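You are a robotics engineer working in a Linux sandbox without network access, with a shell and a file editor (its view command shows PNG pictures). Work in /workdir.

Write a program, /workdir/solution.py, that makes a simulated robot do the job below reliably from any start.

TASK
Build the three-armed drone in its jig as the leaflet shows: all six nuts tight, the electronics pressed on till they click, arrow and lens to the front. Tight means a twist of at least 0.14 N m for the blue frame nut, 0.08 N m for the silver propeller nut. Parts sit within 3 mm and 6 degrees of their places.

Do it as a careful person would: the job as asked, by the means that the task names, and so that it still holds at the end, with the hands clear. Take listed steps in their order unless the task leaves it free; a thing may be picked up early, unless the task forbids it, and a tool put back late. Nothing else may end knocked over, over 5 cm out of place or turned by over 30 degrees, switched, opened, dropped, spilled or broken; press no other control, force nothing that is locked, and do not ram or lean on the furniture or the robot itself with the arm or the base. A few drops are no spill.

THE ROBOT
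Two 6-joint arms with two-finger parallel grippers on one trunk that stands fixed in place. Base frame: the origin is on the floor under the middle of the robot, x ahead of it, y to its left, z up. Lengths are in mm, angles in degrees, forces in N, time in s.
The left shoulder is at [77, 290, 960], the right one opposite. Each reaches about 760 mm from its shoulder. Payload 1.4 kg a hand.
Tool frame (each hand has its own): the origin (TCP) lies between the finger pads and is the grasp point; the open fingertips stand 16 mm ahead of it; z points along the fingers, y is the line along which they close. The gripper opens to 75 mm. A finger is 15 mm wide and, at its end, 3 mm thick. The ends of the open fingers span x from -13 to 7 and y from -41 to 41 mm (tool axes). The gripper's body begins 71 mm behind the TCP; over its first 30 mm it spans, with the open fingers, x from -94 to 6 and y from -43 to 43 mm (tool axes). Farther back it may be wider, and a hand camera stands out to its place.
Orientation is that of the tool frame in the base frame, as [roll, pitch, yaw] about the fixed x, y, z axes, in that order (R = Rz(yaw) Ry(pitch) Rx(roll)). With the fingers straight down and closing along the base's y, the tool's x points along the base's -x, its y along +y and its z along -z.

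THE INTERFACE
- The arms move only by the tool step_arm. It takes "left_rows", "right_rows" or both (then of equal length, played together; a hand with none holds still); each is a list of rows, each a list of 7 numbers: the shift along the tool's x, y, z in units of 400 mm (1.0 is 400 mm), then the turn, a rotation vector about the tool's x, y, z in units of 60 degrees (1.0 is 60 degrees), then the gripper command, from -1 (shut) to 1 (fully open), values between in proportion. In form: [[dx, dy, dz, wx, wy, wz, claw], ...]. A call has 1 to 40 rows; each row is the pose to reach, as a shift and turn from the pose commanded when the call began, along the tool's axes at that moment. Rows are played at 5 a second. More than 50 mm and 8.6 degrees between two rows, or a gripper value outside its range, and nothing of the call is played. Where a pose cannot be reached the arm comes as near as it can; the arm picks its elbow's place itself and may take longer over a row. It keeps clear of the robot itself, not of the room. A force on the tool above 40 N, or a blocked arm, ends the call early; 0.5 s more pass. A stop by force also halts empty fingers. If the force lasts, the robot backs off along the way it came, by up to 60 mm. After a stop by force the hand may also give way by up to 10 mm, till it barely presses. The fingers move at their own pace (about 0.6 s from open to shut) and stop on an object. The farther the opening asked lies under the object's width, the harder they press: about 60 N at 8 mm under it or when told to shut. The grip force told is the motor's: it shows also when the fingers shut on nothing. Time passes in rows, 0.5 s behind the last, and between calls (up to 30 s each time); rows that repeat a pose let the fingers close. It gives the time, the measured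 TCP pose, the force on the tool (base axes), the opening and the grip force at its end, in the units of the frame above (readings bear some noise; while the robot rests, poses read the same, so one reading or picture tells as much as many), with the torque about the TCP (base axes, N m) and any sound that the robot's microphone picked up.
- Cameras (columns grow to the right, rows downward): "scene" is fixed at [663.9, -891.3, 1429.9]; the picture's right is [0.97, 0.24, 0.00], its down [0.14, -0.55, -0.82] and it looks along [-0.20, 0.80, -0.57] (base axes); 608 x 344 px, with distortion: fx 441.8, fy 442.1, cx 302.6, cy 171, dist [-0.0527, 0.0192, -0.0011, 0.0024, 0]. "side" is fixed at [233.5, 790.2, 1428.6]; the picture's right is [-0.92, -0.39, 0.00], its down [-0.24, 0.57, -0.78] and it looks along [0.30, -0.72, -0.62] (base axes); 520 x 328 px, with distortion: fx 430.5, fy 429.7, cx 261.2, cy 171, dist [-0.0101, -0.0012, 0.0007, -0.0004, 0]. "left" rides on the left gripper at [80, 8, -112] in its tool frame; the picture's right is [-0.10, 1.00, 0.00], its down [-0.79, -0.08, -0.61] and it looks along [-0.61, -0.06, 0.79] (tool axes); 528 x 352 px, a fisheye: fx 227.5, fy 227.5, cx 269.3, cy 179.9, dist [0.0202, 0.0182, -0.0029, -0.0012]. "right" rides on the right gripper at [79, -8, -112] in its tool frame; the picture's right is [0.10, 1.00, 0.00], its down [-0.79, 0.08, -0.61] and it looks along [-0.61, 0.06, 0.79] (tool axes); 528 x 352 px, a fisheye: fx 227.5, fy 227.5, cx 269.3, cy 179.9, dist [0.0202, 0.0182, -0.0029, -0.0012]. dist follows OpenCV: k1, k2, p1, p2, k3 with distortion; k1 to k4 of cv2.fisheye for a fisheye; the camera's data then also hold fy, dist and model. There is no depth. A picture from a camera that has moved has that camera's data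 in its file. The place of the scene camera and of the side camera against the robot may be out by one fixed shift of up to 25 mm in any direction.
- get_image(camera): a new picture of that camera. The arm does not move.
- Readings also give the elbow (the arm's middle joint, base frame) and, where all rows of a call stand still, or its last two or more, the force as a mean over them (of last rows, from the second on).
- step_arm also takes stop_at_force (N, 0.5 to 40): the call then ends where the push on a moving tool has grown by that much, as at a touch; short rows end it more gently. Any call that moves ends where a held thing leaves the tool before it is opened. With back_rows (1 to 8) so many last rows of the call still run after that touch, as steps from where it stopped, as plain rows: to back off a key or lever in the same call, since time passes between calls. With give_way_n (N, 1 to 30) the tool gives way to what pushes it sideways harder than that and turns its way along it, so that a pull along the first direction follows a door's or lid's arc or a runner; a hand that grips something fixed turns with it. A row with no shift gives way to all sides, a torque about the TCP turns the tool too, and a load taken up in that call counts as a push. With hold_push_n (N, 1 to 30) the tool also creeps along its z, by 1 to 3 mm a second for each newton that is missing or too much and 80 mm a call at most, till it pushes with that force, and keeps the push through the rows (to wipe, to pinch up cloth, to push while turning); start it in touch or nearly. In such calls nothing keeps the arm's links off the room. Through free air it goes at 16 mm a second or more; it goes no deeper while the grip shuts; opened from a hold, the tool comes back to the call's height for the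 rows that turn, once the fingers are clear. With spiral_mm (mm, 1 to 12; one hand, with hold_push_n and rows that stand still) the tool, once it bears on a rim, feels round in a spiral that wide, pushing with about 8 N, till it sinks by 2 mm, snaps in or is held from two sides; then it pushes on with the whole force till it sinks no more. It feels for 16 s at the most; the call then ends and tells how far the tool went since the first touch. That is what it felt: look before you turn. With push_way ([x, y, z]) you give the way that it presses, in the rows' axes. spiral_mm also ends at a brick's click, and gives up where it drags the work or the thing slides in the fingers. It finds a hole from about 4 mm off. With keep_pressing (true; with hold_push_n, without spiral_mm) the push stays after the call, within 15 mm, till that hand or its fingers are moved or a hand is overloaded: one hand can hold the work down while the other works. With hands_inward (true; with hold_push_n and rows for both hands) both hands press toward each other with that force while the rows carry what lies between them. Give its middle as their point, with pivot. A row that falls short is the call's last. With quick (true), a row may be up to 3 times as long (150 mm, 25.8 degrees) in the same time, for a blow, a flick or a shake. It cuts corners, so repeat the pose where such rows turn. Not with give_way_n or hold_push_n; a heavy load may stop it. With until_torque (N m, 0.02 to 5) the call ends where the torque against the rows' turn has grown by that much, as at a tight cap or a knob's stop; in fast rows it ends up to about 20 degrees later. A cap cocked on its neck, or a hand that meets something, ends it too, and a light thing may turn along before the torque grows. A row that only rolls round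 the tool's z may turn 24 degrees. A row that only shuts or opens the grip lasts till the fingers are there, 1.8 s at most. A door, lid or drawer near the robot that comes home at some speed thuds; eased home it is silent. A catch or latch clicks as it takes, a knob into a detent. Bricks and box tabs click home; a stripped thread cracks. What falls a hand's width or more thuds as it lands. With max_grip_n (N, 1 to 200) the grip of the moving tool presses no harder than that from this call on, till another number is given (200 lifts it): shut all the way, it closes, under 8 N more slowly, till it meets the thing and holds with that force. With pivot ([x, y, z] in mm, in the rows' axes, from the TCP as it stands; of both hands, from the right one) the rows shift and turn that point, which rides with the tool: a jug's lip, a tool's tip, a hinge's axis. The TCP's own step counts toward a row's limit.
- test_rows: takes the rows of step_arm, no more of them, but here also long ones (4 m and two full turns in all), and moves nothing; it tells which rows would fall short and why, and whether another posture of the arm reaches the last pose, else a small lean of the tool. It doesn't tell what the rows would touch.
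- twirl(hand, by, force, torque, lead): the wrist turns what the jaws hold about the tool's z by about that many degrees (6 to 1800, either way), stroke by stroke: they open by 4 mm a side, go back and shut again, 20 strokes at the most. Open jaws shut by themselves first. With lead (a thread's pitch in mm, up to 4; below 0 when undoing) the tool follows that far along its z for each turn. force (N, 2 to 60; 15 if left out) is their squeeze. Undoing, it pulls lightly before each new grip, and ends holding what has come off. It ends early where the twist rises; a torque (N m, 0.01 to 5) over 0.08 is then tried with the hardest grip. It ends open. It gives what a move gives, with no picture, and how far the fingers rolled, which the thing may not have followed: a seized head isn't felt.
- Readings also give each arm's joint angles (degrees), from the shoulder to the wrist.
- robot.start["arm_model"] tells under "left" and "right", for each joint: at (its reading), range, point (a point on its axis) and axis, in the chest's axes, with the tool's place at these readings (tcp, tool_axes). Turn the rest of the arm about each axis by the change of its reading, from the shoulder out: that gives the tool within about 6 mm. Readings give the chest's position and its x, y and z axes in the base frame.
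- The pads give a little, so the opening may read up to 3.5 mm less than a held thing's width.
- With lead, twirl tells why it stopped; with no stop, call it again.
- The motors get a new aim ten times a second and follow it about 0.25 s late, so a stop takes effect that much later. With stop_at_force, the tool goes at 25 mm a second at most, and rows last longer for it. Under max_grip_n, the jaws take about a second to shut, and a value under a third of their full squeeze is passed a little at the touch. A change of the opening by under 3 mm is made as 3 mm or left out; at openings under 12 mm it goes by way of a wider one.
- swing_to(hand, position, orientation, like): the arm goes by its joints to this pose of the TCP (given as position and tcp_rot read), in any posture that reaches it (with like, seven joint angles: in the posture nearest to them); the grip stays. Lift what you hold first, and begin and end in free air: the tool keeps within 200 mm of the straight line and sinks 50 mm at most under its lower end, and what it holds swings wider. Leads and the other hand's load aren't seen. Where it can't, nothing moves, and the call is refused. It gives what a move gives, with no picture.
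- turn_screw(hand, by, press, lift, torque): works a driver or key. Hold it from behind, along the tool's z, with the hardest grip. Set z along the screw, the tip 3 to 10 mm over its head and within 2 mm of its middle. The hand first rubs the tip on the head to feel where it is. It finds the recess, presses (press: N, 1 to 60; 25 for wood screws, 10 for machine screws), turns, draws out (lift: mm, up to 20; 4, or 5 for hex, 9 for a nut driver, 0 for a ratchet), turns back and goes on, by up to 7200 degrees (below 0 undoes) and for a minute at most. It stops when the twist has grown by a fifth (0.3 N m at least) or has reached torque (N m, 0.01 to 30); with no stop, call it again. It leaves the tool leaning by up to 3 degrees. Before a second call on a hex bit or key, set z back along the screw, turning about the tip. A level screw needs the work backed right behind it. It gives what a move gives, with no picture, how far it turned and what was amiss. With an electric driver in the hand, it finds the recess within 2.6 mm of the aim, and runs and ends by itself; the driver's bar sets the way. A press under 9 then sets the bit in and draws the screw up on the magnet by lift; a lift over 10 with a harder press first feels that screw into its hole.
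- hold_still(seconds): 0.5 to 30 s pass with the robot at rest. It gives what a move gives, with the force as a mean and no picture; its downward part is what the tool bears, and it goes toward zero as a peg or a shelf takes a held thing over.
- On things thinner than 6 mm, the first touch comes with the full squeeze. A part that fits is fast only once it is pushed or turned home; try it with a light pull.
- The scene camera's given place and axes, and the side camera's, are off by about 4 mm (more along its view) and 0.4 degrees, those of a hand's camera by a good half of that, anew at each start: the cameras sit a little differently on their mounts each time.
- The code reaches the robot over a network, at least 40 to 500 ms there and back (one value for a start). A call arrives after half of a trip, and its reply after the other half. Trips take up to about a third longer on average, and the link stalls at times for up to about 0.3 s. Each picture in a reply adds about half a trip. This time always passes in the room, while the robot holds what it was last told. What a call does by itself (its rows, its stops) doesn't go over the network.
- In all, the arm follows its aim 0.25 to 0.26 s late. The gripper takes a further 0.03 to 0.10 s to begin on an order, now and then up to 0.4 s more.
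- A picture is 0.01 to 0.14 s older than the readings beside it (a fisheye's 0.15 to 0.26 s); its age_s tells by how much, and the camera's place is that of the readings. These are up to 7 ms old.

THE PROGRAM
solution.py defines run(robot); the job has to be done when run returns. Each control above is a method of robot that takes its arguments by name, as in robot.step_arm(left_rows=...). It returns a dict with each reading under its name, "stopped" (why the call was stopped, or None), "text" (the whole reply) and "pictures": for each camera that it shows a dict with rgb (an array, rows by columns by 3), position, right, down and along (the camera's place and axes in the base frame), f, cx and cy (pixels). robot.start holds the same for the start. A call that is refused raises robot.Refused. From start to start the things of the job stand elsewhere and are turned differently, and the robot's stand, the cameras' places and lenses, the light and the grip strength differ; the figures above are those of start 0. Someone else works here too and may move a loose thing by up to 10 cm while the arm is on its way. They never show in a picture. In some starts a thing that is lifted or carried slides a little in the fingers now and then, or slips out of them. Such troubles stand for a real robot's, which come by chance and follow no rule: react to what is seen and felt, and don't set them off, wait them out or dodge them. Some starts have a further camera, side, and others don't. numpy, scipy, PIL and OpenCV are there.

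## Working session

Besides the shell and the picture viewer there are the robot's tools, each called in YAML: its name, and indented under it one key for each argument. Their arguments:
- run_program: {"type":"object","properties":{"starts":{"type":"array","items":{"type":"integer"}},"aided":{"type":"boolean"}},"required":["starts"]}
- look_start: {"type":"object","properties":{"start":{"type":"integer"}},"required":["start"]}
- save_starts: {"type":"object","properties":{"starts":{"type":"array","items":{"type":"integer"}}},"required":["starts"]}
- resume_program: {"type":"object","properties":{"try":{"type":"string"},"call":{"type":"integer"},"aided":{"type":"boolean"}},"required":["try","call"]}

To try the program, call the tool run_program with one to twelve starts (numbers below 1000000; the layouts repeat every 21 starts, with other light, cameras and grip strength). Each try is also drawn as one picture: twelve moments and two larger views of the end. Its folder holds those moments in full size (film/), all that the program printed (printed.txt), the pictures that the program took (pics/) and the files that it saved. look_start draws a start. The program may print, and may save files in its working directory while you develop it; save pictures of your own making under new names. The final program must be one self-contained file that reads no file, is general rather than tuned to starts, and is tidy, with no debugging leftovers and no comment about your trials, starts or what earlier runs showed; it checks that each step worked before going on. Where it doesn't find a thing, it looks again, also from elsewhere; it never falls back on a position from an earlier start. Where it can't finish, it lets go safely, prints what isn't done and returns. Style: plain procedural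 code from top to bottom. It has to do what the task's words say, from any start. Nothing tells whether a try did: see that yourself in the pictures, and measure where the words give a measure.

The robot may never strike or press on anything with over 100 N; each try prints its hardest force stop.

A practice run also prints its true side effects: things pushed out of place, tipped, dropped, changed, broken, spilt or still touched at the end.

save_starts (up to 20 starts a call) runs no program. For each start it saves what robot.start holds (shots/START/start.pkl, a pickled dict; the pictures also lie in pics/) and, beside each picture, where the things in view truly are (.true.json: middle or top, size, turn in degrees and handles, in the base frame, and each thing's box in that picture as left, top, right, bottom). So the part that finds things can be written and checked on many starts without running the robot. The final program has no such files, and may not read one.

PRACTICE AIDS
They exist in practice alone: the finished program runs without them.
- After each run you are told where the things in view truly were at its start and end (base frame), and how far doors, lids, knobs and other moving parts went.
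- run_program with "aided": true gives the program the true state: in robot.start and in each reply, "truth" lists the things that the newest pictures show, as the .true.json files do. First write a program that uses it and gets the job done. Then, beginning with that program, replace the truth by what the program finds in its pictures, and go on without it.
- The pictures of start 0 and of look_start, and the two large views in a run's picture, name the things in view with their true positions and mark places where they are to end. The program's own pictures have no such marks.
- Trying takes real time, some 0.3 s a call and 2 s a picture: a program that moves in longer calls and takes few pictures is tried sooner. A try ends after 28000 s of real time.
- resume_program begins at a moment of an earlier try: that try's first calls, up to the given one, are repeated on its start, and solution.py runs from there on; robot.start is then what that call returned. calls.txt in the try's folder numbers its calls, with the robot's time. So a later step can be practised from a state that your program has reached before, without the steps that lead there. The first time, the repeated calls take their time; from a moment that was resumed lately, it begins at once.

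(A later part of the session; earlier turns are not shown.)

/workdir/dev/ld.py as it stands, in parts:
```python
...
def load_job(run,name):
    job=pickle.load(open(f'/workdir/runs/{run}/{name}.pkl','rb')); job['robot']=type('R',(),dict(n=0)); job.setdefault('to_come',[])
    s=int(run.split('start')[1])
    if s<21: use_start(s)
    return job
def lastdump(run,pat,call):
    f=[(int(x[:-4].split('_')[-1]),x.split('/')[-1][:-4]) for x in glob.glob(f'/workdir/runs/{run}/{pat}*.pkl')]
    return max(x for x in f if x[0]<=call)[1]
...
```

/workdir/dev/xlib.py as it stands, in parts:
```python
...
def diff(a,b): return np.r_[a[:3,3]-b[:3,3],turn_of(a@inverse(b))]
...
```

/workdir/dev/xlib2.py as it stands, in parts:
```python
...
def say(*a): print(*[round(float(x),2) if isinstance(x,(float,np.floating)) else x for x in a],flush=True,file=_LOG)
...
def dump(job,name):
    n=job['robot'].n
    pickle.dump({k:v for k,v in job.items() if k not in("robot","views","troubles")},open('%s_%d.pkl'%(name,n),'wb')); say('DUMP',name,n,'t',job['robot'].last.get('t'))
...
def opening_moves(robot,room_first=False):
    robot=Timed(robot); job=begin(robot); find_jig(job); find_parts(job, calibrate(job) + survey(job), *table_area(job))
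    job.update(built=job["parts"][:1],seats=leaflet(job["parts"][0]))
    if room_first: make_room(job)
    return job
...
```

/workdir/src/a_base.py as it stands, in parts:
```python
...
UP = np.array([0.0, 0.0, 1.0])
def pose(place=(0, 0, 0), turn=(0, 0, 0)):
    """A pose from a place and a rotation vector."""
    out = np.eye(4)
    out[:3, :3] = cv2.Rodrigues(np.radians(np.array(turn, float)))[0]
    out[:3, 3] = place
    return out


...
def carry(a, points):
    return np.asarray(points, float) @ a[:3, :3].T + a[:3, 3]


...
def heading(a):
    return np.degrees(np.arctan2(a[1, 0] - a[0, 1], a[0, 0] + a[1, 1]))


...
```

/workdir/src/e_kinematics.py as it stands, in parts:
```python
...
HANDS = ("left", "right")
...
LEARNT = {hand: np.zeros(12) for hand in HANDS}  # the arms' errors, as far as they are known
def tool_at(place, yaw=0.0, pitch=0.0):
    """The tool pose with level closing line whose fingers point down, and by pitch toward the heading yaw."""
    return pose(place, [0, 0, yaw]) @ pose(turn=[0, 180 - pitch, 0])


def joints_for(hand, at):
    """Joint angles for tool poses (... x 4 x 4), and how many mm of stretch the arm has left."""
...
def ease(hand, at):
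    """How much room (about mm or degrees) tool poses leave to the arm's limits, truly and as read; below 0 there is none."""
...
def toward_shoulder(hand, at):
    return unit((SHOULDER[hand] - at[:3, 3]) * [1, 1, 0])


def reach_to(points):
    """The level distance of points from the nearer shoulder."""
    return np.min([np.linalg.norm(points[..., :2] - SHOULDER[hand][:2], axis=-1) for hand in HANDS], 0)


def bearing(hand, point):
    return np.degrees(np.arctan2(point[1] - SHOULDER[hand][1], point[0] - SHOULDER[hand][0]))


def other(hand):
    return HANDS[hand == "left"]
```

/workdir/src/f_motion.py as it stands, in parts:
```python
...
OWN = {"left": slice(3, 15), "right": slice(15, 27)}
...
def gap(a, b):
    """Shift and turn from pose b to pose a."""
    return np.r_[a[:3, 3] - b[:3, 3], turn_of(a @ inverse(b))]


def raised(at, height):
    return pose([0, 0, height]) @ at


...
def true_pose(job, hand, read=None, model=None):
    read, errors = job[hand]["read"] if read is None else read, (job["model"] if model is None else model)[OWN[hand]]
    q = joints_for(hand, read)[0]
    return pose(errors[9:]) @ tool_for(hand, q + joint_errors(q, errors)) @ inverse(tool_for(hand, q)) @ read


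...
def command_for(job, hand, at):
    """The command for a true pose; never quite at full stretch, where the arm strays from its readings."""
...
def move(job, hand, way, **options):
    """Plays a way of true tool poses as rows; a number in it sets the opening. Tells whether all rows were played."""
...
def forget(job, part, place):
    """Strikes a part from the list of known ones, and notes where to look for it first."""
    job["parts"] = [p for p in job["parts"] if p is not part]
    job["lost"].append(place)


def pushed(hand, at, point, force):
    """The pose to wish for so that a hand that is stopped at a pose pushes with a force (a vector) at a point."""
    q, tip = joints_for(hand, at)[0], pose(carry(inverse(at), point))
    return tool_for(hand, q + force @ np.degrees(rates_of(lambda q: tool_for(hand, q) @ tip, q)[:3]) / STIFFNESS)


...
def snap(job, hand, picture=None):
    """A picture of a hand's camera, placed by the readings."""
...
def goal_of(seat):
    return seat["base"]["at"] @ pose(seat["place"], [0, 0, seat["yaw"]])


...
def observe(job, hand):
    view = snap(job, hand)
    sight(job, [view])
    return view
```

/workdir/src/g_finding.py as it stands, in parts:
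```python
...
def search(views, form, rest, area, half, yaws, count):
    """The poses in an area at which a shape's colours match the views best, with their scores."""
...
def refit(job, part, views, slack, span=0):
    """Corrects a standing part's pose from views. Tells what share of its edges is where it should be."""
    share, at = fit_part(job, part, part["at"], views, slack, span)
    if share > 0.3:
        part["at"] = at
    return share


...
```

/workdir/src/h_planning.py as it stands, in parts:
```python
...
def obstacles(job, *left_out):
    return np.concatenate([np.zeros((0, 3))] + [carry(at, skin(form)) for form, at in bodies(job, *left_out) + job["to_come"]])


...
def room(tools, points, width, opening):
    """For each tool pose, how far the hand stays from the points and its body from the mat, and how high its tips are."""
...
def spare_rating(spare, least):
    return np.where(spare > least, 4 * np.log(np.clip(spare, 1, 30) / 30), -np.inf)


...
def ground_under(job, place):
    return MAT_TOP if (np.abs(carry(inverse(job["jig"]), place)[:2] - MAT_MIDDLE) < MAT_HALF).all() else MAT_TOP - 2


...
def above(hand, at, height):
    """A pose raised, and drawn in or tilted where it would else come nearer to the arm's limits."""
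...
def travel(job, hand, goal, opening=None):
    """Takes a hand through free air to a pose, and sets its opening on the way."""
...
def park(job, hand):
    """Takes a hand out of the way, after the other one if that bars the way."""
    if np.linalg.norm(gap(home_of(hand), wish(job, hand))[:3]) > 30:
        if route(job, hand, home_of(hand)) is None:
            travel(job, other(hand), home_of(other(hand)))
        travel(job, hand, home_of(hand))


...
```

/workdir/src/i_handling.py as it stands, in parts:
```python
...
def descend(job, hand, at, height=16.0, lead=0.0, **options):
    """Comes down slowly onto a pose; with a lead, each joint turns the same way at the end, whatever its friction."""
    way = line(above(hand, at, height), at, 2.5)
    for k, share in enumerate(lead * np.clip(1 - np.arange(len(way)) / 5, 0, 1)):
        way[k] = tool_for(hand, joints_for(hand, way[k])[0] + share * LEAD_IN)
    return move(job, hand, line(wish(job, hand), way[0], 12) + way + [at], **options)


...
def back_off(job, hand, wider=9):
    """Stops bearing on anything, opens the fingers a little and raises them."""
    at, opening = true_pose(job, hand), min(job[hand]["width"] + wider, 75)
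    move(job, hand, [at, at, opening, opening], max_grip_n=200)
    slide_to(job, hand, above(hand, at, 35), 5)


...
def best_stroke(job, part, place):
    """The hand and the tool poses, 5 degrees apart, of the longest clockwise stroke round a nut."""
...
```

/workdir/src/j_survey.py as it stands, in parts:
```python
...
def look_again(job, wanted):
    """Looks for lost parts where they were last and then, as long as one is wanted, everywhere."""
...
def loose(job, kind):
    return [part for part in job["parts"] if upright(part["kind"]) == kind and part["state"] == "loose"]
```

```bash
cd /workdir; cat > /tmp/a.py <<'E'
exec(open('/workdir/dev/ld.py').read())
for s,n in ((7,18),(27,18),(11,18),(15,18),(10,18),(3,6),(38,6),(10,17)):
    run='046_start%d'%s
    job=load_job(run,lastdump(run,'rest%d'%n,99999)); LEARNT.update({h:job['model'][OWN[h]] for h in HANDS})
    seat=job['seats'][n]; hand,stroke=best_stroke(job,seat['part'],goal_of(seat)[:3,3])
    q=joints_for(hand,np.array([command_for(job,hand,a) for a in stroke]))[0]
    d=np.abs(np.diff(q,axis=0))
    print(s,n,hand,len(stroke),'ease',ease(hand,stroke)[[0,len(stroke)//2,-1]].round(),'first',d[0].round(1),'mid',d[len(d)//2].round(1),'last',d[-1].round(1), 'rows',(d/[4,4,4,7,7,20]).max(1).sum().round(1))
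E
python /tmp/a.py
```

```text
7 18 left 23 ease [14. 76. 11.] first [ 0.5  5.5 11.7 11.   3.1  6.6] mid [1.2 0.1 0.3 0.4 5.1 3.6] last [ 0.5  5.9 12.5 11.6  3.   6.7] rows 26.5
27 18 left 21 ease [15. 74. 11.] first [ 0.6  4.7 10.1  9.4  3.5  5.9] mid [1.2 0.2 0.4 0.4 5.  3.5] last [ 0.6  5.5 11.7 10.5  3.4  6.1] rows 23.1
11 18 right 21 ease [22. 74. 21.] first [0.6 4.1 8.9 8.9 3.5 6. ] mid [1.2 0.1 0.3 0.3 5.1 3.6] last [0.6 4.3 9.3 9.2 3.4 6.1] rows 21.3
15 18 right 21 ease [19. 73. 18.] first [0.6 4.4 9.5 9.2 3.5 6. ] mid [1.2 0.1 0.3 0.3 5.  3.5] last [0.6 4.5 9.7 9.3 3.4 6. ] rows 21.8
10 18 right 22 ease [22. 78. 12.] first [0.5 3.9 8.4 8.3 3.  6. ] mid [1.1 0.1 0.2 0.2 4.6 3.9] last [ 0.5  5.2 11.  10.   2.8  6.3] rows 22.2
3 6 right 17 ease [14. 35. 14.] first [0.3 1.7 3.6 3.6 2.1 5.2] mid [0.5 0.1 0.2 0.2 2.7 4.7] last [0.3 1.7 3.5 3.5 2.1 5.2] rows 8.3
38 6 left 12 ease [62. 47. 13.] first [0.6 0.1 0.2 0.2 3.2 4.6] mid [0.5 1.1 2.3 2.7 2.9 5. ] last [0.3 3.3 6.8 6.3 1.9 5.7] rows 8.5
10 17 right 39 ease [28. 23. 29.] first [0.  0.8 1.5 0.6 0.  5. ] mid [0.5 0.  0.1 0.  0.  4.5] last [0.  0.9 1.5 0.6 0.  5. ] rows 11.5
```

```bash
cd /workdir; cat src/c_models.py | cut -c1-260; cat > /tmp/a.py <<'E'
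import glob,re
R=[]
for d in sorted(glob.glob('/workdir/runs/046_start*')+glob.glob('/workdir/runs/039_start*')):
    cur=None
    for l in open(d+'/log.txt'):
        if l.startswith('PLAN'):
            w=l.split(); cur=None
            if w[1] in('battery','controller','camera','receiver') and w[4]=='True':
                cur=dict(k=w[1],g=re.search(r'\(.*?\)',l).group(),d=d.split('/')[-1],ev=[]); R.append(cur)
        elif cur:
            if l.startswith('  corner'): cur['ev'].append('c')
            if l.startswith('  press'): cur['ev'].append('p')
            if l.startswith('TOP PRESS'): cur['ev'].append('TOP')
            if l.startswith('HEARD') and 'snap' in l: cur['ev'].append('SNAP')
            if l.startswith('HEARD') and 'pop' in l: cur['ev'].append('POP')
            if l.startswith('SETBACK'): cur['ev'].append('X')
            if l.startswith('DUMP seat'): cur=None
for r in sorted(R,key=lambda r:(r['k'],r['g'].split()[-1])):
    if r['ev']!=['X']: print(r['k'],r['g'],r['d'],''.join(r['ev']))
E
python /tmp/a.py
```

```text
# ---------------------------------------------------------------- the kit (drone axes: x to the tail, z up)

MAT, WOOD, CARBON, STEEL, SILVER = (128, 128, 128), (205, 178, 125), (58, 58, 60), (160, 160, 160), (160, 152, 138)
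BLUE, NAVY, RED, YELLOW, WHITE = (35, 95, 180), (45, 42, 110), (195, 40, 35), (215, 180, 30), (215, 215, 215)
GREEN, PURPLE, BRASS, BLACK, ORANGE = (35, 125, 60), (120, 70, 180), (160, 110, 35), (25, 25, 27), (230, 105, 35)
MAT_TOP, MAT_MIDDLE, MAT_HALF = 742.0, np.array([21.5, 7]), np.array([197.5, 367])
SYMMETRY = {"frame nut": 24, "battery": 2, "receiver": 2, "antenna": 24, "GPS": 24, "propeller": 2, "propeller nut": 24}
KIT = {"arm": 3, "plate": 1, "propeller": 3, "battery": 1, "controller": 1, "camera": 1, "frame nut": 3, "receiver": 1,
       "antenna": 1, "GPS": 1, "propeller nut": 3}
LONG = ("arm", "plate", "propeller")
STUDS = [(0, 44), (0, -44), (64, 0)]
PINS = [(0, 20), (0, -20), (40, 0)]
POCKETS = {"camera": (-76, 6, 8, 9.5), "battery": (-42, 0, 14, 27), "controller": (2, 0, 17, 17),
           "receiver": (38, 15, 7, 9)}


def chamfered(x0, x1, y, c):
    return np.array([[x0 + c, -y], [x1 - c, -y], [x1, c - y], [x1, y - c], [x1 - c, y], [x0 + c, y], [x0, y - c], [x0, c - y]])


def peg(radius, z0, z1, colour, x=0.0, y=0.0, trust=0.5):
    return [rod(radius, z0, z1 - 2, colour, x, y, trust=trust), rod(radius, z1 - 2, z1, colour, x, y, radius / 2, trust=0)]


def bore(radius, z, x=0.0, y=0.0, trust=1.0):
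    return rod(radius, z - 1, z + 0.05, (14, 14, 20), x, y, trust=trust)


def jig_shape():
    solids = [solid(rect(-64.2, 64.2, -36.3, 36.3), -0.5, 5, WOOD), solid(rect(-18.3, 18.3, -135.2, 135.2), -0.5, 5, WOOD),
              solid(rect(60, 155.2, -18.3, 18.3), -0.5, 5, WOOD)]
    solids += [solid(rect(x - 10, x + 10, y - 10, y + 10), 5, 30, WOOD) for x, y in ((0, 118), (0, -118), (138.2, 0))]
    solids += [solid(rect(x - 8.2, x + 8.2, y - 8.2, y + 8.2), 5, 27.5, (135, 135, 130), trust=0.3)
               for x in (-50, 50) for y in (-22, 22)]
    return shape(solids)


def rest_shape():
    """The wooden rest for the upper plate, which is fixed to the mat beside the jig."""
    return shape([solid(rect(x0, x1, 266 - y, 266 + y), -0.5, top, WOOD, trust=0)
                  for x0, x1, y, top in ((-104, -96, 24, 8), (-96, 6, 5, 4), (6, 14, 24, 8))])


def table_shape():
    """The table top as it shows round the mat."""
    (x0, y0), (x1, y1) = MAT_MIDDLE - MAT_HALF, MAT_MIDDLE + MAT_HALF
    return shape([solid(side, -4, -3, (106, 84, 62), trust=0) for side in (
        rect(x0 - 90, x0, y0, y1), rect(x1, x1 + 90, y0, y1), rect(x0 - 90, x1 + 90, y0 - 90, y0), rect(x0 - 90, x1 + 90, y1, y1 + 90))])


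def lower_plate_shape():
    solids = [solid(chamfered(-61.8, 75.6, 29.8, 2.5), 27.5, 30, CARBON), solid(rect(-11.8, 11.8, -55.7, 55.7), 27.5, 30, CARBON)]
    for stud, pin in zip(STUDS, PINS):
        solids += peg(2.5, 30, 55.5, STEEL, *stud) + [rod(2, 30, 38.4, STEEL, *pin, trust=0.4)]
    return shape(solids)


def plate_shape():
    solids = [solid(rect(-89.9, 75.9, -29.9, 29.9), 0, 2.5, CARBON), solid(rect(-11.9, 11.9, -55.9, 55.9), 0, 2.5, CARBON),
              *peg(2, 2.5, 36, BLACK, 38, -19, 1), rod(4.2, 2.5, 6, BRASS, -78, -21), rod(2.5, 6, 14.5, BRASS, -78, -21)]
    solids += [bore(2.5, 2.5, x, y, 0.3) for x, y in STUDS]
    for x, y, a, b in POCKETS.values():
        a, b = a + 0.5, b + 0.5
        solids += [solid(side, 2.5, 7, (84, 84, 88), trust=0.3) for side in (
            rect(x - a - 1.8, x - a, y - b - 1.8, y + b + 1.8), rect(x + a, x + a + 1.8, y - b - 1.8, y + b + 1.8),
            rect(x - a, x + a, y - b - 1.8, y - b), rect(x - a, x + a, y + b, y + b + 1.8))]
    return shape(solids)


def propeller_shape():
    half = np.array([[5, 4.7], [15, 7.3], [27, 7.6], [40, 6.1], [47, 4.1], [50.5, 1]])
    blade = np.r_[half * [1, -1], half[::-1]]
    return shape([rod(7, 0, 8, ORANGE), bore(2, 8)] + [
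        solid(blade, -0.4, 0.4, ORANGE, at=pose(turn=[0, 0, a]) @ pose([0, 0, 3.5], [17, 0, 0])) for a in (0, 180)])


SHAPES = {
    "jig": jig_shape(), "rest": rest_shape(), "table": table_shape(), "lower plate": lower_plate_shape(), "plate": plate_shape(), "propeller": propeller_shape(),
    "arm": shape([solid(rect(-32, 74, -7, 7), 0, 8.8, NAVY), rod(13.3, 0, 8.8, NAVY, 82), rod(10.5, 8.8, 21.5, BLACK, 82, trust=0.3),
                  rod(11.6, 21.5, 24.4, RED, 82), *peg(2.6, 24.4, 44.5, STEEL, 82), solid(rect(29.8, 54, -5.9, 5.9), 8.8, 12.8, RED),
                  solid(rect(40.3, 44.1, -7.1, 7.1), 0, 13.4, YELLOW), bore(2.1, 8.8), bore(2.1, 8.8, -24)]),
    "frame nut": shape([rod(8.6, 0.7, 11.8, BLUE), rod(7, 0, 0.7, BLUE, trust=0), bore(2.3, 11.8)]),
    "propeller nut": shape([rod(8.1, 0, 11, (132, 127, 116)), rod(8.1, 11, 16, SILVER, top=5.5),
                            rod(5.5, 16, 19, SILVER, top=1.5)], faint=True),
    "controller": shape([solid(chamfered(-17, 17, 17, 1.5), 0, 14, WHITE), solid(rect(-0.5, 11.3, -3.6, 3.6), 13, 14.1, RED),
                         solid(np.array([[-12.7, 0], [-0.5, -10.4], [-0.5, 10.4]]), 13, 14.1, RED)]),
    "battery": shape([solid(chamfered(-13.8, 13.8, 26.6, 1), 0, 17.5, YELLOW)]),
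    "camera": shape([solid(rect(-8, 8, -9.3, 9.3), 0, 20.8, RED), rod(5.5, 8, 17.3, (35, 35, 35), at=pose([0, 0, 13.8], [0, -90, 0]))]),
    "receiver": shape([solid(rect(-6.8, 6.8, -8.8, 8.8), 0, 14, GREEN)]),
    "antenna": shape([rod(5.7, 0, 8, BRASS), rod(1.8, 8, 36.5, BLACK), rod(7.3, 36.5, 48, PURPLE), rod(7.3, 48, 51, PURPLE, top=4, trust=0.3)]),
    "GPS": shape([rod(5.3, 0, 10, BLACK), rod(12.7, 10, 16, (35, 35, 35)), rod(12.7, 16, 19.5, (40, 40, 40), top=9.7)]),
}


# Turns after which a part that has been tipped over comes to rest. Each such rest counts as a kind of its own.
TIPS = {"arm": [(96, -5, 0), (-96, -5, 0)], "frame nut": [(0, 90, 0)], "propeller nut": [(0, 90, 0)], "antenna": [(0, 87.5, 0)],
        "GPS": [(0, 54, 0), (0, 90, 0), (0, 180, 0)], "battery": [(0, 90, 0), (90, 0, 0)], "receiver": [(90, 0, 0)],
        "propeller": [(90, 0, 0)], "controller": [(0, 180, 0), (0, 90, 0), (0, -90, 0), (90, 0, 0), (-90, 0, 0)],
        "camera": [(0, -42, 0), (0, 90, 0), (90, 0, 0), (-90, 0, 0), (0, 180, 0)]}


def resting(form, turn):
    """The pose in which a shape lies on the ground, over the origin, after a turn."""
    points = carry(pose(turn=turn), np.r_[form["a"], form["b"]])
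    return pose([*-(points.min(0) + points.max(0))[:2] / 2, -points[:, 2].min()], turn)


def tipped_shape(kind, turn):
    """A tipped shape, with the motion after which it falls upright when let go, or on its side if it is upside down."""
    form, left_over = SHAPES[kind], 0.6 if 180 in turn else 0.18 * (kind != "antenna")
    rest, better = resting(form, turn), resting(form, np.multiply(turn, left_over))
    return dict(merged([(form, rest)]), faint=form["faint"], rest=rest, righted=better @ inverse(rest))


SHAPES.update({f"{kind}, tipped by {turn}": tipped_shape(kind, turn) for kind in TIPS for turn in TIPS[kind]})


def upright(kind):
    return kind.split(",")[0]


def finger_shape(opening):
    """The two fingers as the cameras show them, and the gripper's body, in the tool's axes."""
    solids = [solid(rect(-94, 14, -62, 62), -130, -62, (62, 62, 62), trust=0)]
    for side in (1, -1):
        tip, waist, root = (rect(x, 6.8, *sorted((side * (opening / 2 + a), side * (opening / 2 + b))))
                            for x, a, b in ((-4.3, 0, 2.1), (-25.3, 0, 6.9), (-66, 3.1, 29)))
        solids += [solid(waist, -12.8, 13.9, (62, 62, 62), tip), solid(root, -62, -12.8, (62, 62, 62), waist, trust=0.3)]
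    return shape(solids)
battery (0, 270, 10, 4) 039_start0 cpppSNAPp
battery (0, 270, 20, 4) 039_start1 cppppSNAPp
battery (0, 270, 20, 4) 039_start6 cppppSNAPp
battery (0, 270, 40, 5.5) 039_start13 cpppppppppTOPpppppSNAPp
battery (1, 0, 40, 5.5) 039_start14 ccpppSNAPp
battery (1, 180, 40, 5.5) 039_start17 cppppSNAPp
battery (1, 180, 43, 5.5) 039_start2 ccpppSNAPp
battery (0, 270, 40, 5.5) 039_start4 cppSNAPp
battery (0, 270, 46, 5.5) 039_start5 cppppSNAPp
battery (1, 180, 52, 5.5) 039_start9 ccSNAP
battery (0, 270, 34, 7.5) 046_start10 cpppppppppTOPpppppSNAPp
battery (0, 270, 10, 7.5) 046_start11 cppppppppppTOPpppppSNAPp
battery (1, 180, 10, 7.5) 046_start12 cppppSNAPp
battery (0, 90, 20, 7.5) 046_start15 cppppppppppTOPpppppSNAPp
battery (0, 270, 10, 7.5) 046_start16 cpppSNAPp
battery (0, 270, 10, 7.5) 046_start19 cppppSNAPpPOPTOPppppSNAPp
battery (0, 270, 20, 7.5) 046_start27 cppppppppppTOPppppSNAPp
battery (0, 270, 10, 7.5) 046_start3 cX
battery (1, 0, 20, 7.5) 046_start3 cX
battery (1, 0, 20, 7.5) 046_start3 cX
battery (1, 180, 37, 7.5) 046_start38 cpppppppppTOPpppppSNAPp
battery (0, 270, 10, 7.5) 046_start39 cpppppppSNAPpPOPTOPpppppSNAPp
battery (2, 270, 20, 7.5) 046_start7 cpppppSNAPp
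camera (0, 0, 10, 5.5) 039_start0 cppppSNAPp
camera (0, 0, 10, 5.5) 039_start1 cppppSNAPp
camera (0, 0, 10, 5.5) 039_start13 cppppSNAPp
camera (0, 0, 10, 5.5) 039_start14 cppppSNAPp
camera (0, 0, 0, 5.5) 039_start17 cpppSNAPp
camera (0, 0, 10, 5.5) 039_start2 cppppSNAPp
camera (0, 0, 10, 5.5) 039_start4 cpppSNAPp
camera (0, 0, 10, 5.5) 039_start5 cpppSNAPp
camera (0, 0, 10, 5.5) 039_start6 cpppSNAPp
camera (0, 0, 28, 5.5) 039_start9 cpppppSNAPp
camera (0, 0, 10, 7.5) 046_start10 cppppSNAPp
camera (0, 0, 20, 7.5) 046_start11 cppppSNAPp
camera (0, 0, 10, 7.5) 046_start12 cppppppppppTOPppppSNAPp
camera (0, 0, 10, 7.5) 046_start15 cppppppppppTOPppppSNAPp
camera (0, 0, 10, 7.5) 046_start16 cppppSNAPp
camera (0, 0, 10, 7.5) 046_start19 cppppSNAPp
camera (0, 0, 10, 7.5) 046_start27 cppppSNAPpPOPTOPppppSNAPp
camera (0, 0, 0, 7.5) 046_start38 cpppSNAPpPOPcppppSNAPp
camera (0, 0, 10, 7.5) 046_start39 cppppSNAPp
camera (0, 0, 10, 7.5) 046_start7 cppppSNAPp
controller (0, 270, 20, 2.5) 039_start0 cppppSNAPp
controller (0, 0, 20, 2.5) 039_start1 cpppppSNAPp
controller (0, 0, 10, 2.5) 039_start13 cpppSNAPp
controller (0, 0, 20, 2.5) 039_start14 cppppSNAPp
controller (0, 0, 20, 2.5) 039_start17 cpppppSNAPp
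controller (0, 0, 34, 2.5) 039_start2 cpppppSNAPp
controller (0, 0, 10, 2.5) 039_start4 cppppSNAPp
controller (0, 0, 20, 2.5) 039_start5 cppppSNAPp
controller (0, 0, 34, 2.5) 039_start6 cppppSNAPp
controller (0, 0, 31, 2.5) 039_start9 cpppSNAPp
controller (0, 0, 20, 7.5) 046_start10 cppppppppppTOPppppSNAPp
controller (0, 90, 10, 7.5) 046_start11 cppppppppppTOPpppppSNAPp
controller (0, 0, 20, 7.5) 046_start12 cppppppppppTOPpppppSNAPp
controller (0, 0, 20, 7.5) 046_start15 cppppppppppTOPppppSNAPp
controller (0, 0, 20, 7.5) 046_start16 cppppppppppTOPpppppSNAPp
controller (0, 0, 20, 7.5) 046_start19 cppppppppppTOPpppppSNAPp
controller (0, 0, 20, 7.5) 046_start27 cppppppppppTOPppppSNAPp
controller (0, 0, 20, 7.5) 046_start38 cppppppppppTOPpppppSNAPp
controller (0, 0, 20, 7.5) 046_start39 cppppppppppTOPpppppSNAPp
controller (0, 0, 20, 7.5) 046_start7 cppppppppppTOPpppppSNAPp
receiver (0, 180, 20, 2.5) 039_start0 cpppSNAPp
receiver (0, 180, 48, 2.5) 039_start1 cppppTOPpppSNAPp
receiver (0, 180, 37, 2.5) 039_start13 cppppSNAPp
receiver (0, 0, 37, 2.5) 039_start14 cpppSNAPp
receiver (0, 180, 31, 2.5) 039_start17 cpppSNAPp
receiver (0, 180, 20, 2.5) 039_start2 cpppSNAPp
receiver (0, 0, 31, 2.5) 039_start4 cppppSNAPp
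receiver (0, 180, 31, 2.5) 039_start5 cppSNAPp
receiver (0, 180, 31, 2.5) 039_start6 ccppppSNAPp
receiver (0, 0, 31, 2.5) 039_start9 cccccX
receiver (0, 180, 31, 2.5) 039_start9 cccccX
receiver (0, 180, 31, 2.5) 039_start9 cpppppppppTOPpppppppTOPpppppppTOPppppppppppTOPppppppppppTOPpppppppppp
receiver (0, 180, 40, 7.5) 046_start10 cpppppTOPppppSNAPp
receiver (0, 180, 28, 7.5) 046_start11 cppppppppcppppppppTOPppppSNAPp
receiver (0, 180, 20, 7.5) 046_start12 cppppppppppccppppppppppccppppppppppX
receiver (1, 90, 20, 7.5) 046_start12 cppppppppppcppppppppppcppppppppppccppppppppppX
receiver (1, 270, 28, 7.5) 046_start12 cppppppppppTOPppppppppppTOPppppppppppTOPppppppppppTOPppppppppppTOPpppppppppp
receiver (0, 180, 28, 7.5) 046_start15 cpppppppppccccX
receiver (0, 0, 28, 7.5) 046_start15 cccccpppppppppX
receiver (1, 90, 48, 7.5) 046_start15 cpppppppccccpppppppX
receiver (0, 180, 28, 7.5) 046_start15 ccpppppppccpppppppppcX
receiver (0, 180, 28, 7.5) 046_start15 cpppppppppTOPpppppppTOPpppppppTOPppppppppppTOPppppppppppTOPpppppppppp
receiver (0, 180, 28, 7.5) 046_start16 cppppppppppcpppppppppcpppppppppcpppppppppcpppppppppX
receiver (0, 180, 28, 7.5) 046_start16 cccccX
receiver (0, 180, 28, 7.5) 046_start16 cppppppppppcppppppppppcpppppppppccpppppppppX
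receiver (0, 180, 28, 7.5) 046_start16 cpppppppppcpppppppppcpppppppppcpppppppppcppppppppX
receiver (0, 180, 28, 7.5) 046_start16 cppppppppppcpppppppppcppppppppppcpppppppppcpppppppppX
receiver (0, 0, 20, 7.5) 046_start19 cppppppppppTOPppppSNAPp
receiver (0, 180, 31, 7.5) 046_start27 cccccX
receiver (0, 180, 31, 7.5) 046_start27 cpppppcpppppTOPppppppppppTOPppppppppppTOPppppppppppTOPppppppppppTOPpppppppppp
receiver (0, 0, 28, 7.5) 046_start38 cpppppppppTOPppppSNAPp
receiver (0, 180, 20, 7.5) 046_start39 cppppppppppTOPppppSNAPp
receiver (0, 180, 37, 7.5) 046_start7 cppppppSNAPpPOPTOPppppSNAPp
```

```bash
cd /workdir; cat src/g_finding.py; cat dev/sub.py; cat dev/smoke.py; cat dev/sm.py
```

```text
# ---------------------------------------------------------------- finding things by their colours

# Ranges of hue, saturation and value.
COLOURS = {"wood": (32, 47, 0.17, 0.5, 115, 999), "blue": (208, 229, 0.38, 1, 75, 999), "navy": (231, 255, 0.3, 1, 35, 999),
           "purple": (256, 290, 0.3, 1, 60, 999), "red": (-12, 12, 0.42, 1, 60, 999), "orange": (13, 29, 0.6, 1, 130, 999),
           "yellow": (43, 58, 0.52, 1, 85, 999), "green": (100, 165, 0.3, 1, 40, 999), "white": (-20, 340, 0, 0.15, 178, 999),
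           "dark": (-20, 340, 0, 0.4, 0, 90), "metal": (-20, 340, 0, 0.27, 75, 205)}
CELL = 2.0


def has_colour(rgb, name):
    hue, saturation, value = np.moveaxis(cv2.cvtColor(np.float32(rgb), cv2.COLOR_RGB2HSV), -1, 0)
    a, b, c, d, e, f = COLOURS[name]
    return ((hue - a) % 360 <= b - a) & (c <= saturation) & (saturation <= d) & (e <= value) & (value <= f)


def colour_mask(view, name):
    """The pixels of a colour; metal is told from the mat by being a little warmer than its surroundings."""
    if name not in view:
        rgb = cv2.GaussianBlur(view["rgb"], (0, 0), 1.0 if name == "metal" else 0.6)
        view[name] = has_colour(rgb, name)
        if name == "metal":
            warmth = tint_image(view, True)[..., 2]
            view[name] &= warmth > np.clip(cv2.medianBlur(np.uint8(warmth + 50), 45), 35, 60) - 34.0
            view[name] &= cv2.dilate(warmth, np.ones((3, 3))) < 75
    return np.float32(view[name])


def level_grid(half):
    return np.pad(np.moveaxis(np.mgrid[-half[0]:half[0] + 0.1:CELL, -half[1]:half[1] + 0.1:CELL], 0, -1), ((0, 0), (0, 0), (0, 1)))


def top_view(form, rest):
    """A resting shape as seen from above: for its main colours their name, height and cells, and all of its cells."""
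    floor = level_grid([CELL * (np.linalg.norm(carry(rest, form["a"])[:, :2], axis=1).max() // CELL + 5)] * 2)
    far, body, part = (m.reshape(floor.shape[:2]) for m in cast([(form, rest)], 1e5 * UP, unit(floor.reshape(-1, 3) - 1e5 * UP))[:3])
    layers = [(name, has_colour(form["colour"][part], name) & (body >= 0)) for name in COLOURS]
    layers = [(name, own) for name, own in layers if own.sum() > (0.9 if name == "metal" else 0.1) * (body >= 0).sum()]
    return [(name, np.median(1e5 - far[own]), np.float32(own)) for name, own in layers], np.float32(body >= 0)


def colour_map(views, name, area, half):
    """How much the views show a colour at each cell of a level area around a pose."""
    cells, total, weights = carry(area, level_grid(half)), 0, 1e-4
    for view in views:
        to = view["at"][:3, 3] - cells[::3, ::3]
        sharp = (to[..., 2] / np.linalg.norm(to, axis=-1) ** 3 * view["f"][0] ** 2) ** 1.5
        both = cv2.warpAffine(np.float32(np.dstack([project(view, cells[::3, ::3]), sharp])), 3 * np.eye(2, 3), cells.shape[1::-1],
                              borderMode=cv2.BORDER_REPLICATE)
        weight = both[..., 2] * cv2.remap(view["free"], both[..., :2], None, cv2.INTER_LINEAR)
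        total, weights = total + weight * sample(colour_mask(view, name), both[..., :2]), weights + weight
    return np.float32(total / weights)


def mask_out(view, known):
    """Takes the pixels that known things cover out of the view's free ones."""
    if "free" not in view:
        pixels = pixel_grid(view, 2)
        view.update(rays=unproject(view, pixels), free=np.float32(in_picture(view, pixel_grid(view, 1), 1)))
    high, wide = view["free"].shape
    clear = np.float32(cast(known, view["at"][:3, 3], view["rays"])[1] < 0).reshape((high + 1) // 2, -1)
    view["free"] *= cv2.resize(cv2.erode(clear, np.ones((3, 3))), (wide, high), interpolation=cv2.INTER_NEAREST)


def search(views, form, rest, area, half, yaws, count):
    """The poses in an area at which a shape's colours match the views best, with their scores."""
    layers, whole = top_view(form, rest)
    maps = [colour_map(views, name, raised(area, height), half) for name, height, own in layers]
    ring = cv2.dilate(whole, np.ones((9, 9))) - cv2.dilate(whole, np.ones((3, 3)))
    best = turn = -np.ones_like(maps[0])
    for yaw in yaws:
        spin = cv2.getRotationMatrix2D((len(whole) // 2,) * 2, float(yaw), 1)
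        patterns = [cv2.warpAffine(own / own.sum() - 0.8 * ring / ring.sum() - 0.3 * (whole - own) / whole.sum(), spin, own.shape)
                    for name, height, own in layers]
        scores = [cv2.filter2D(seen, -1, pattern, borderType=cv2.BORDER_CONSTANT) for seen, pattern in zip(maps, patterns)]
        score = (np.mean(scores, 0) + np.min(scores, 0)) / 2
        best, turn = np.maximum(score, best), np.where(score > best, yaw, turn)
    peaks = np.argwhere((best == cv2.dilate(best, np.ones((9, 9)))) & (best > 0.1) & (reach_to(carry(area, level_grid(half))) < 775))
    peaks = sorted(map(tuple, peaks), key=lambda cell: -best[cell])[:count]
    return [(best[cell], area @ pose([*(np.array(cell) * CELL - half), 0], [0, 0, turn[cell]]) @ rest) for cell in peaks]


def fit_part(job, part, at, views, slack, span=0):
    """The share of a standing part's edges that the views show near a pose, and the pose at which they do."""
    form = SHAPES[part["kind"]]
    others = bodies(job, part, near=at[:3, 3]) + carried(job, views[-1]) + [(SHAPES["table"], job["jig"])]
    start = slide(views[-1], form, at, span, others) if span else at
    return fit(views, form, start, slack, others, (5, 3, 2, 1.5) if span else (3, 2, 1.5), carry(at, form["middle"].mean(0)), at)[::-1]


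def refit(job, part, views, slack, span=0):
    """Corrects a standing part's pose from views. Tells what share of its edges is where it should be."""
    share, at = fit_part(job, part, part["at"], views, slack, span)
    if share > 0.3:
        part["at"] = at
    return share


def best_views(views, form, at):
    """The three views that show a shape best, the best one last."""
    points = carry(at, form["middle"])

    def worth(view):
        to = view["at"][:3, 3] - points
        return np.mean(sample(view["free"], project(view, points)) * to[:, 2] / np.linalg.norm(to, axis=1) ** 3)
    ranked = sorted(views, key=worth)[-3:]
    return [view for view in ranked if worth(view) >= 0.3 * worth(ranked[-1])]


def in_view(job, part, view):
    """Whether other things leave most of a part's edges to be seen."""
    seen, whole = (len(outline(view, SHAPES[part["kind"]], part["at"], others)["edge"]) for others in (bodies(job, part), ()))
    return seen > 0.5 * whole


def strike_gone(job, view):
    """Forgets the loose parts whose places a view shows well, but without them. Tells whether there were any."""
    count = len(job["parts"])
    for part in job["parts"]:
        form, at = SHAPES[part["kind"]], part["at"]
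        if part["state"] == "loose" and np.linalg.norm(gap(at, view["at"])[:3]) < 330 and in_picture(view, project(view, at[:3, 3]), 40):
            seen, whole = outline(view, form, at, bodies(job, part)), outline(dict(view, near=[]), form, at)
            if len(seen["edge"]) > 0.7 * len(whole["edge"]) and fit_part(job, part, at, [view], [4, 4, 1.5, 1, 1, 5], 7)[0] < 0.22:
                say("GONE", part["kind"], at[:3, 3])  #DBG
                forget(job, part, at[:3, 3])
    return len(job["parts"]) < count


def missing(job, kind):
    return KIT[kind] - sum(upright(part["kind"]) == kind for part in job["parts"])


def middle_of(kind, at):
    return carry(at, (SHAPES[kind]["a"].min(0) + SHAPES[kind]["a"].max(0)) / 2)


def confirm(job, kind, at, views):
    """The part near a pose, or turned on the spot, that fits the best views best, with the share of its edges found."""
    views, best = best_views(views, SHAPES[kind], at), dict(share=0)
    slack = {"plate": [4, 4, 6, 4, 4, 8], "propeller": [4, 4, 1.5, 2, 2, 8]}.get(kind, [4, 4, 0.7, 1, 1, 8])
    for yaw in range(0, 360 // SYMMETRY.get(kind, 1), 180 if upright(kind) in LONG else 30):
        for height in (0, 6) if kind == "plate" else (0,):
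            trials = [dict(kind=kind, state="loose", at=about(middle_of(kind, at), height * UP, yaw * UP) @ at) for view in views]
            share = np.mean([refit(job, part, [view], slack, 7) for part, view in zip(trials, views)])
            best = dict(trials[-1], share=share) if share > best["share"] else best
    return best


def candidates(job, kind, views, area, half):
    """The parts of a kind that the views seem to show, each with the score of its colours."""
    yaws = range(0, 360 // SYMMETRY.get(kind, 1), 8 if upright(kind) in LONG else 15)
    found = search(views, SHAPES[kind], np.eye(4), area, half, yaws, missing(job, upright(kind)) + (7 if kind == "propeller nut" else 2))
    found = [(score, confirm(job, kind, at, views)) for score, at in found if score > max(0.5 * found[0][0], 0.3 * (kind not in KIT))]
    return [(score, part) for score, part in found if part["share"] > 0.3]


def doubtful(part):
    return part["kind"] not in KIT or part["share"] < 0.7 - 0.1 * SHAPES[part["kind"]]["faint"]


def find_parts(job, views, area, half):
    """Looks in the views for the parts whose place is not known; for tipped ones where upright ones fit badly."""
    for view in views:
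        view.pop("free", None)
        mask_out(view, view["near"] + bodies(job) + carried(job, view))
    for kind in KIT:
        found = candidates(job, kind, views, area, half) if missing(job, kind) else []
        if sum(part["share"] > 0.78 for score, part in found) < missing(job, kind):
            tipped = [entry for name in SHAPES if name.startswith(kind + ",") for entry in candidates(job, name, views, area, half)]
            likeliest = sorted(tipped, key=lambda entry: -entry[0])[:KIT[kind]]
            found += tipped + [(score, confirm(job, kind, part["at"], views)) for score, part in likeliest]
        for score, part in sorted(found, key=lambda entry: -entry[0] - 3 * entry[1]["share"] - 0.25 * (entry[1]["kind"] == kind)):
            if part["share"] > 0.3: say("     no", part["kind"], score, part["share"], part["at"][:3, 3], heading(part["at"]), lean(part["at"]))  #DBG
            alike = [middle_of(p["kind"], p["at"]) for p in job["parts"] if upright(p["kind"]) == kind]
            least = 0.725 - score / 2 + (0.175 if part["kind"] == kind else 0.3) * SHAPES[kind]["faint"]
            if missing(job, kind) and part["share"] > max(least, 0.3 if part["kind"] == kind else 0.45) \
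                    and all(np.linalg.norm(middle - middle_of(part["kind"], part["at"])) > 14 for middle in alike):
                say("  found", part["kind"], score, part["share"], part["at"][:3, 3], heading(part["at"]), lean(part["at"]))  #DBG
                job["parts"].append(part)
                for view in views:
                    mask_out(view, [(SHAPES[part["kind"]], part["at"])])
def sub(p,old,new,cnt=1):
    p='/workdir/src/'+p; s=open(p).read(); assert old in s,(p,old); open(p,'w').write(s.replace(old,new) if cnt==0 else s.replace(old,new,cnt))
def cut(p,a,b,new):
    p='/workdir/src/'+p; s=open(p).read(); i=s.index(a); j=s.index(b,i) if b else len(s); open(p,'w').write(s[:i]+new+s[j:])
# replays the pictures of a run through solution.py (no physics): catches crashes in the opening steps
import sys,os,glob,re,json,pickle,cv2,numpy as np,traceback
from scipy.spatial.transform import Rotation as R
run,s,N=sys.argv[1],int(sys.argv[1].split('start')[1]),int(sys.argv[2])
os.makedirs('/tmp/smoke',exist_ok=True); os.chdir('/tmp/smoke')
G={}; exec(compile(open('/workdir/solution.py').read(),'solution.py','exec'),G)
st=pickle.load(open(f'/workdir/shots/{s}/start.pkl','rb'))
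def P(p,r): a=np.eye(4); a[:3,3]=p; a[:3,:3]=R.from_euler('xyz',r,degrees=True).as_matrix(); return a
pics=sorted(glob.glob(f'/workdir/runs/{run}/pics/*.png'),key=lambda p:int(re.match(r'\d+',p.split('/')[-1]).group()))
n=sum('get_image' in l for l in open(f'/workdir/runs/{run}/calls.txt')); pics=pics[len(pics)-n:]
class Done(BaseException): pass
class Bot:
    start=st
    class Refused(Exception): pass
    def __init__(b):
        b.aim={h:P(st[h+'_position'],st[h+'_tcp_rot']) for h in('left','right')}; b.read=dict(b.aim); b.w={'left':75,'right':75}; b.k=0; b.n=0
        b.nom={h:np.linalg.inv(b.aim[h])@G['make_view'](st['pictures'][h])['at'] for h in b.aim}
    def reply(b):
        b.n+=1
        if b.n>N: raise Done
        r=dict(text='',stopped=None,t=b.n)
        for h in b.aim: r.update({h+'_position':b.read[h][:3,3],h+'_tcp_rot':R.from_matrix(b.read[h][:3,:3]).as_euler('xyz',degrees=True),h+'_gripper_width':b.w[h],h+'_ft_force':[0,0,0],h+'_wrist_torque':[0,0,0],h+'_joint angles':[0]*7})
        return r
    def step_arm(b,left_rows=None,right_rows=None,**k):
        h='left' if left_rows else 'right'; r=np.array((left_rows or right_rows)[-1])
        b.read[h]=b.aim[h]=b.aim[h]@G['pose'](r[:3]*400,r[3:6]*60); b.w[h]=max((r[6]+1)*37.5,15); return b.reply()
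    def swing_to(b,hand,position,orientation,like): b.read[hand]=b.aim[hand]=P(position,orientation); return b.reply()
    def get_image(b,camera):
        f=pics[b.k]; b.k+=1; p=json.load(open(f[:-4]+'.json')); p['rgb']=cv2.imread(f)[:,:,::-1].copy()
        if camera in f: b.read[camera]=G['make_view'](p)['at']@np.linalg.inv(b.nom[camera])
        return dict(b.reply(),pictures={camera:p})
try: G['run'](Bot())
except Done: print('smoke ok')
# short summary of runs: sm.py 029 [starts]
import sys,glob,re
for d in sorted(glob.glob(f'/workdir/runs/{sys.argv[1]}_start*'),key=lambda d:int(d.split('start')[1])):
    if len(sys.argv)>2 and d.split('start')[1] not in sys.argv[2:]: continue
    out=[]; n=0
    try: L=open(d+'/log.txt').read().split('\n')
    except Exception: continue
    for l in L:
        w=l.split()
        if l.startswith('DUMP seat'): out.append('\n %s@%s t%d:'%(w[1][4:],w[2],float(w[4])))
        elif l.startswith('PLAN'): m=re.match(r'PLAN (.*) (left|right) (\S+) (True|False)',l); out.append(' %s %s%s%s'%(m[1].replace('propeller','prop'),m[2][0].upper(),round(float(m[3])),'' if m[4]=='True' else '(stage)')+('' if float(m[3])>-8 else '{%s}'%re.search(r'\((.*)\)',l)[1].replace(' ','')))
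        elif l.startswith('  misfit'): out.append('.')
        elif l.startswith('  press'): out.append('p')
        elif l.startswith('    slid'): out.append('~')
        elif l.startswith('stroke'): out.append(' stroke %s%s'%(w[1][0].upper(),w[2]))
        elif l.startswith('TIGHT'): out.append(' '+' '.join(w[1:]))
        elif l.startswith('  TIP'): out.append(' tip%s'%w[1])
        elif l.startswith('  WIGGLE'): out.append('W')
        elif l.startswith('ADRIFT'): out.append(' ADRIFT')
        elif l.startswith('REFUSED'): out.append(' REFUSED')
        elif l.startswith('COMB'): out.append(' COMB')
        elif l.startswith('HARD'): out.append(' hard')
        elif l.startswith('TOP PRESS'): out.append(' TOP')
        elif l.startswith('CHECK'): m=re.search(r'([\d.]+) \[',l); out.append(' ck%s'%m[1])
        elif l.startswith('SETBACK'): out.append(' [!'+l[8:].replace('the ','')+']')
        elif l.startswith('OUTLIER'): out.append('o')
        elif l.startswith('HEARD'):
            for k in ('snap','pop','blocked','thud','crack','left the tool'):
                if k in l: out.append(' <%s %s>'%(k,w[1]))
        elif l.startswith('TIME'): out.append('\n '+' '.join(w[:6]))
    print('==',d.split('/')[-1],''.join(out))
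```

```bash
cd /workdir; cat > dev/x47.py <<'E'

def drag_try(job,part,rolls,force):
    best=(-np.inf,)
    points=obstacles(job,part)
    for hand in HANDS:
        inward=toward_shoulder(hand,part['at'])
        for x in (-42,-36,-30,-24,24,30,36,42):
            spots=carry(part['at'],[x,0,0])+np.arange(0,40,4)[:,None]*inward
            for roll,pitch in itertools.product(rolls,range(21,60,2)):
                tip=tool_at(4*UP,bearing(hand,spots[0]),pitch)@pose(turn=roll*UP)@pose([-1,0,-15])
                tools=np.array([pose([*s[:2],ground_under(job,s)])@tip for s in spots])
                rating=spare_rating(ease(hand,tools).min(),3)-abs(abs(x)-30)/4-pitch/10
                if rating>best[0] and room(raised(tools[::3],4),points+4*UP,0,0)[0].min()>1: best=(rating,hand,tools,x,roll,pitch)
    if len(best)==1: say('NO WAY',rolls); return
    _,hand,tools,*how=best
    say('DRAG',hand,how,force,part['at'][:3,3],heading(part['at']),ease(hand,tools[0]))
    park(job,other(hand)); travel(job,hand,above(hand,tools[0],45),0); descend(job,hand,above(hand,tools[0],22),14)
    view,before=observe(job,hand),part['at']
    share=refit(job,part,[view],[6,6,1.5,2,2,5],14)
    tools=pose((gap(part['at'],before)+gap(true_pose(job,hand),view['tool']))[:3]*[1,1,0])@tools
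    descend(job,hand,raised(tools[0],-6),26)
    say('  down',job['robot'].n,share,gap(true_pose(job,hand),tools[0]),gap(part['at'],before)); snap(job,hand)
    move(job,hand,[pushed(hand,t,carry(t,[1,0,15]),-force*UP) for t in [tools[0],tools[0],*tools]])
    say('  dragged',gap(true_pose(job,hand),tools[-1]),job[hand]['force']); snap(job,hand)
    back_off(job,hand,0); place=part['at'][:3,3]; forget(job,part,place); look_again(job,lambda:False)
    new=min(loose(job,'propeller'),key=lambda p:np.linalg.norm(p['at'][:3,3]-place))
    say('RESULT',new['kind'],new['at'][:3,3]-place,heading(new['at']),reach_to(new['at'][:3,3]))
def run(robot):
    try:
        job=opening_moves(robot); dump(job,'open')
        for rolls,force,k in (((90,-90),1.0,0),((90,-90),2.0,0),((0,),1.0,0),((0,),2.0,0)):
            P=sorted([p for p in loose(job,'propeller')],key=lambda p:-reach_to(p['at'][:3,3]))
            drag_try(job,P[k],rolls,force)
        for hand in HANDS: park(job,hand)
    except Exception:
        say(__import__('traceback').format_exc())
E
./mk.sh dev/x47.py; cat mk.sh
```

```text
#!/bin/bash
cd /workdir; cat src/*.py dev/xlib2.py "$@" > solution.py
```

run_program:
  starts: [38,39]
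  aided: true

```text
start 38: the program ran to its end; ended at 155 s after 65 calls; force stops 0; side effects: none; picture: runs/047_start38/film.png
truly, at the start (base frame, mm): motor arm middle [375.0, -192.0, 764.0], turned -97.0 degrees; orange propeller middle [736.0, -125.0, 746.0], turned 179.0 degrees; motor arm middle [444.0, -150.0, 764.0], turned -85.0 degrees; orange propeller middle [619.0, -250.0, 746.0], turned -121.0 degrees; motor arm middle [541.0, -218.0, 764.0], turned -96.0 degrees; orange propeller middle [747.0, -12.0, 746.0], turned 68.0 degrees; upper frame plate middle [498.0, 390.0, 765.0], turned 133.0 degrees; blue frame nut middle [386.0, 240.0, 748.0], turned -110.0 degrees; blue frame nut middle [475.0, 182.0, 748.0], turned -77.0 degrees; blue frame nut middle [457.0, 227.0, 748.0], turned -169.0 degrees; silver propeller nut middle [587.0, -17.0, 751.0], turned -65.0 degrees; silver propeller nut middle [511.0, -89.0, 751.0], turned -83.0 degrees; silver propeller nut middle [644.0, 9.0, 751.0], turned -55.0 degrees; flight controller middle [594.0, -86.0, 749.0], turned -170.0 degrees; flight battery middle [646.0, 290.0, 751.0], turned -120.0 degrees; nose camera middle [384.0, 74.0, 752.0], turned 117.0 degrees
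truly, at the end (base frame, mm): motor arm middle [375.0, -192.0, 764.0], turned -97.0 degrees; orange propeller middle [736.0, -125.0, 746.0], turned 179.0 degrees; motor arm middle [444.0, -150.0, 764.0], turned -85.0 degrees; orange propeller middle [619.0, -250.0, 746.0], turned -121.0 degrees; motor arm middle [541.0, -218.0, 764.0], turned -96.0 degrees; orange propeller middle [748.0, -13.0, 746.0], turned 69.0 degrees; upper frame plate middle [498.0, 390.0, 765.0], turned 133.0 degrees; blue frame nut middle [386.0, 240.0, 748.0], turned -110.0 degrees; blue frame nut middle [475.0, 182.0, 748.0], turned -77.0 degrees; blue frame nut middle [457.0, 227.0, 748.0], turned -169.0 degrees; silver propeller nut middle [587.0, -17.0, 751.0], turned -65.0 degrees; silver propeller nut middle [511.0, -89.0, 751.0], turned -83.0 degrees; silver propeller nut middle [644.0, 9.0, 751.0], turned -55.0 degrees; flight controller middle [594.0, -86.0, 749.0], turned -170.0 degrees; flight battery middle [646.0, 290.0, 751.0], turned -120.0 degrees; nose camera middle [384.0, 74.0, 752.0], turned 117.0 degrees

start 39: the program ran to its end; ended at 154 s after 66 calls; force stops 0; side effects: none; picture: runs/047_start39/film.png
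truly, at the start (base frame, mm): motor arm middle [461.0, 86.0, 764.0], turned -32.0 degrees; orange propeller middle [659.0, 272.0, 746.0], turned -41.0 degrees; motor arm middle [557.0, 104.0, 764.0], turned -46.0 degrees; orange propeller middle [802.0, 248.0, 746.0], turned 152.0 degrees; motor arm middle [629.0, 195.0, 764.0], turned -18.0 degrees; orange propeller middle [705.0, 93.0, 746.0], turned -143.0 degrees; upper frame plate middle [122.0, 518.0, 760.0], turned 151.0 degrees; blue frame nut middle [246.0, 357.0, 748.0], turned -16.0 degrees; blue frame nut middle [331.0, 184.0, 748.0], turned -59.0 degrees; blue frame nut middle [266.0, 279.0, 748.0], turned -71.0 degrees; silver propeller nut middle [473.0, 435.0, 751.0], turned -40.0 degrees; silver propeller nut middle [551.0, 366.0, 751.0], turned -48.0 degrees; silver propeller nut middle [565.0, 451.0, 751.0], turned -25.0 degrees; flight controller middle [295.0, 337.0, 749.0], turned 148.0 degrees; flight battery middle [340.0, 524.0, 751.0], turned 53.0 degrees; nose camera middle [353.0, 232.0, 752.0], turned 73.0 degrees
truly, at the end (base frame, mm): motor arm middle [461.0, 86.0, 764.0], turned -32.0 degrees; orange propeller middle [659.0, 272.0, 746.0], turned -41.0 degrees; motor arm middle [557.0, 104.0, 764.0], turned -46.0 degrees; orange propeller middle [802.0, 249.0, 746.0], turned 152.0 degrees; motor arm middle [629.0, 195.0, 764.0], turned -18.0 degrees; orange propeller middle [705.0, 93.0, 746.0], turned -143.0 degrees; upper frame plate middle [122.0, 518.0, 760.0], turned 151.0 degrees; blue frame nut middle [246.0, 357.0, 748.0], turned -16.0 degrees; blue frame nut middle [331.0, 184.0, 748.0], turned -59.0 degrees; blue frame nut middle [266.0, 279.0, 748.0], turned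 -71.0 degrees; silver propeller nut middle [473.0, 435.0, 751.0], turned -40.0 degrees; silver propeller nut middle [551.0, 366.0, 751.0], turned -48.0 degrees; silver propeller nut middle [565.0, 451.0, 751.0], turned -25.0 degrees; flight controller middle [295.0, 337.0, 749.0], turned 148.0 degrees; flight battery middle [340.0, 524.0, 751.0], turned 53.0 degrees; nose camera middle [353.0, 232.0, 752.0], turned 73.0 degrees
```

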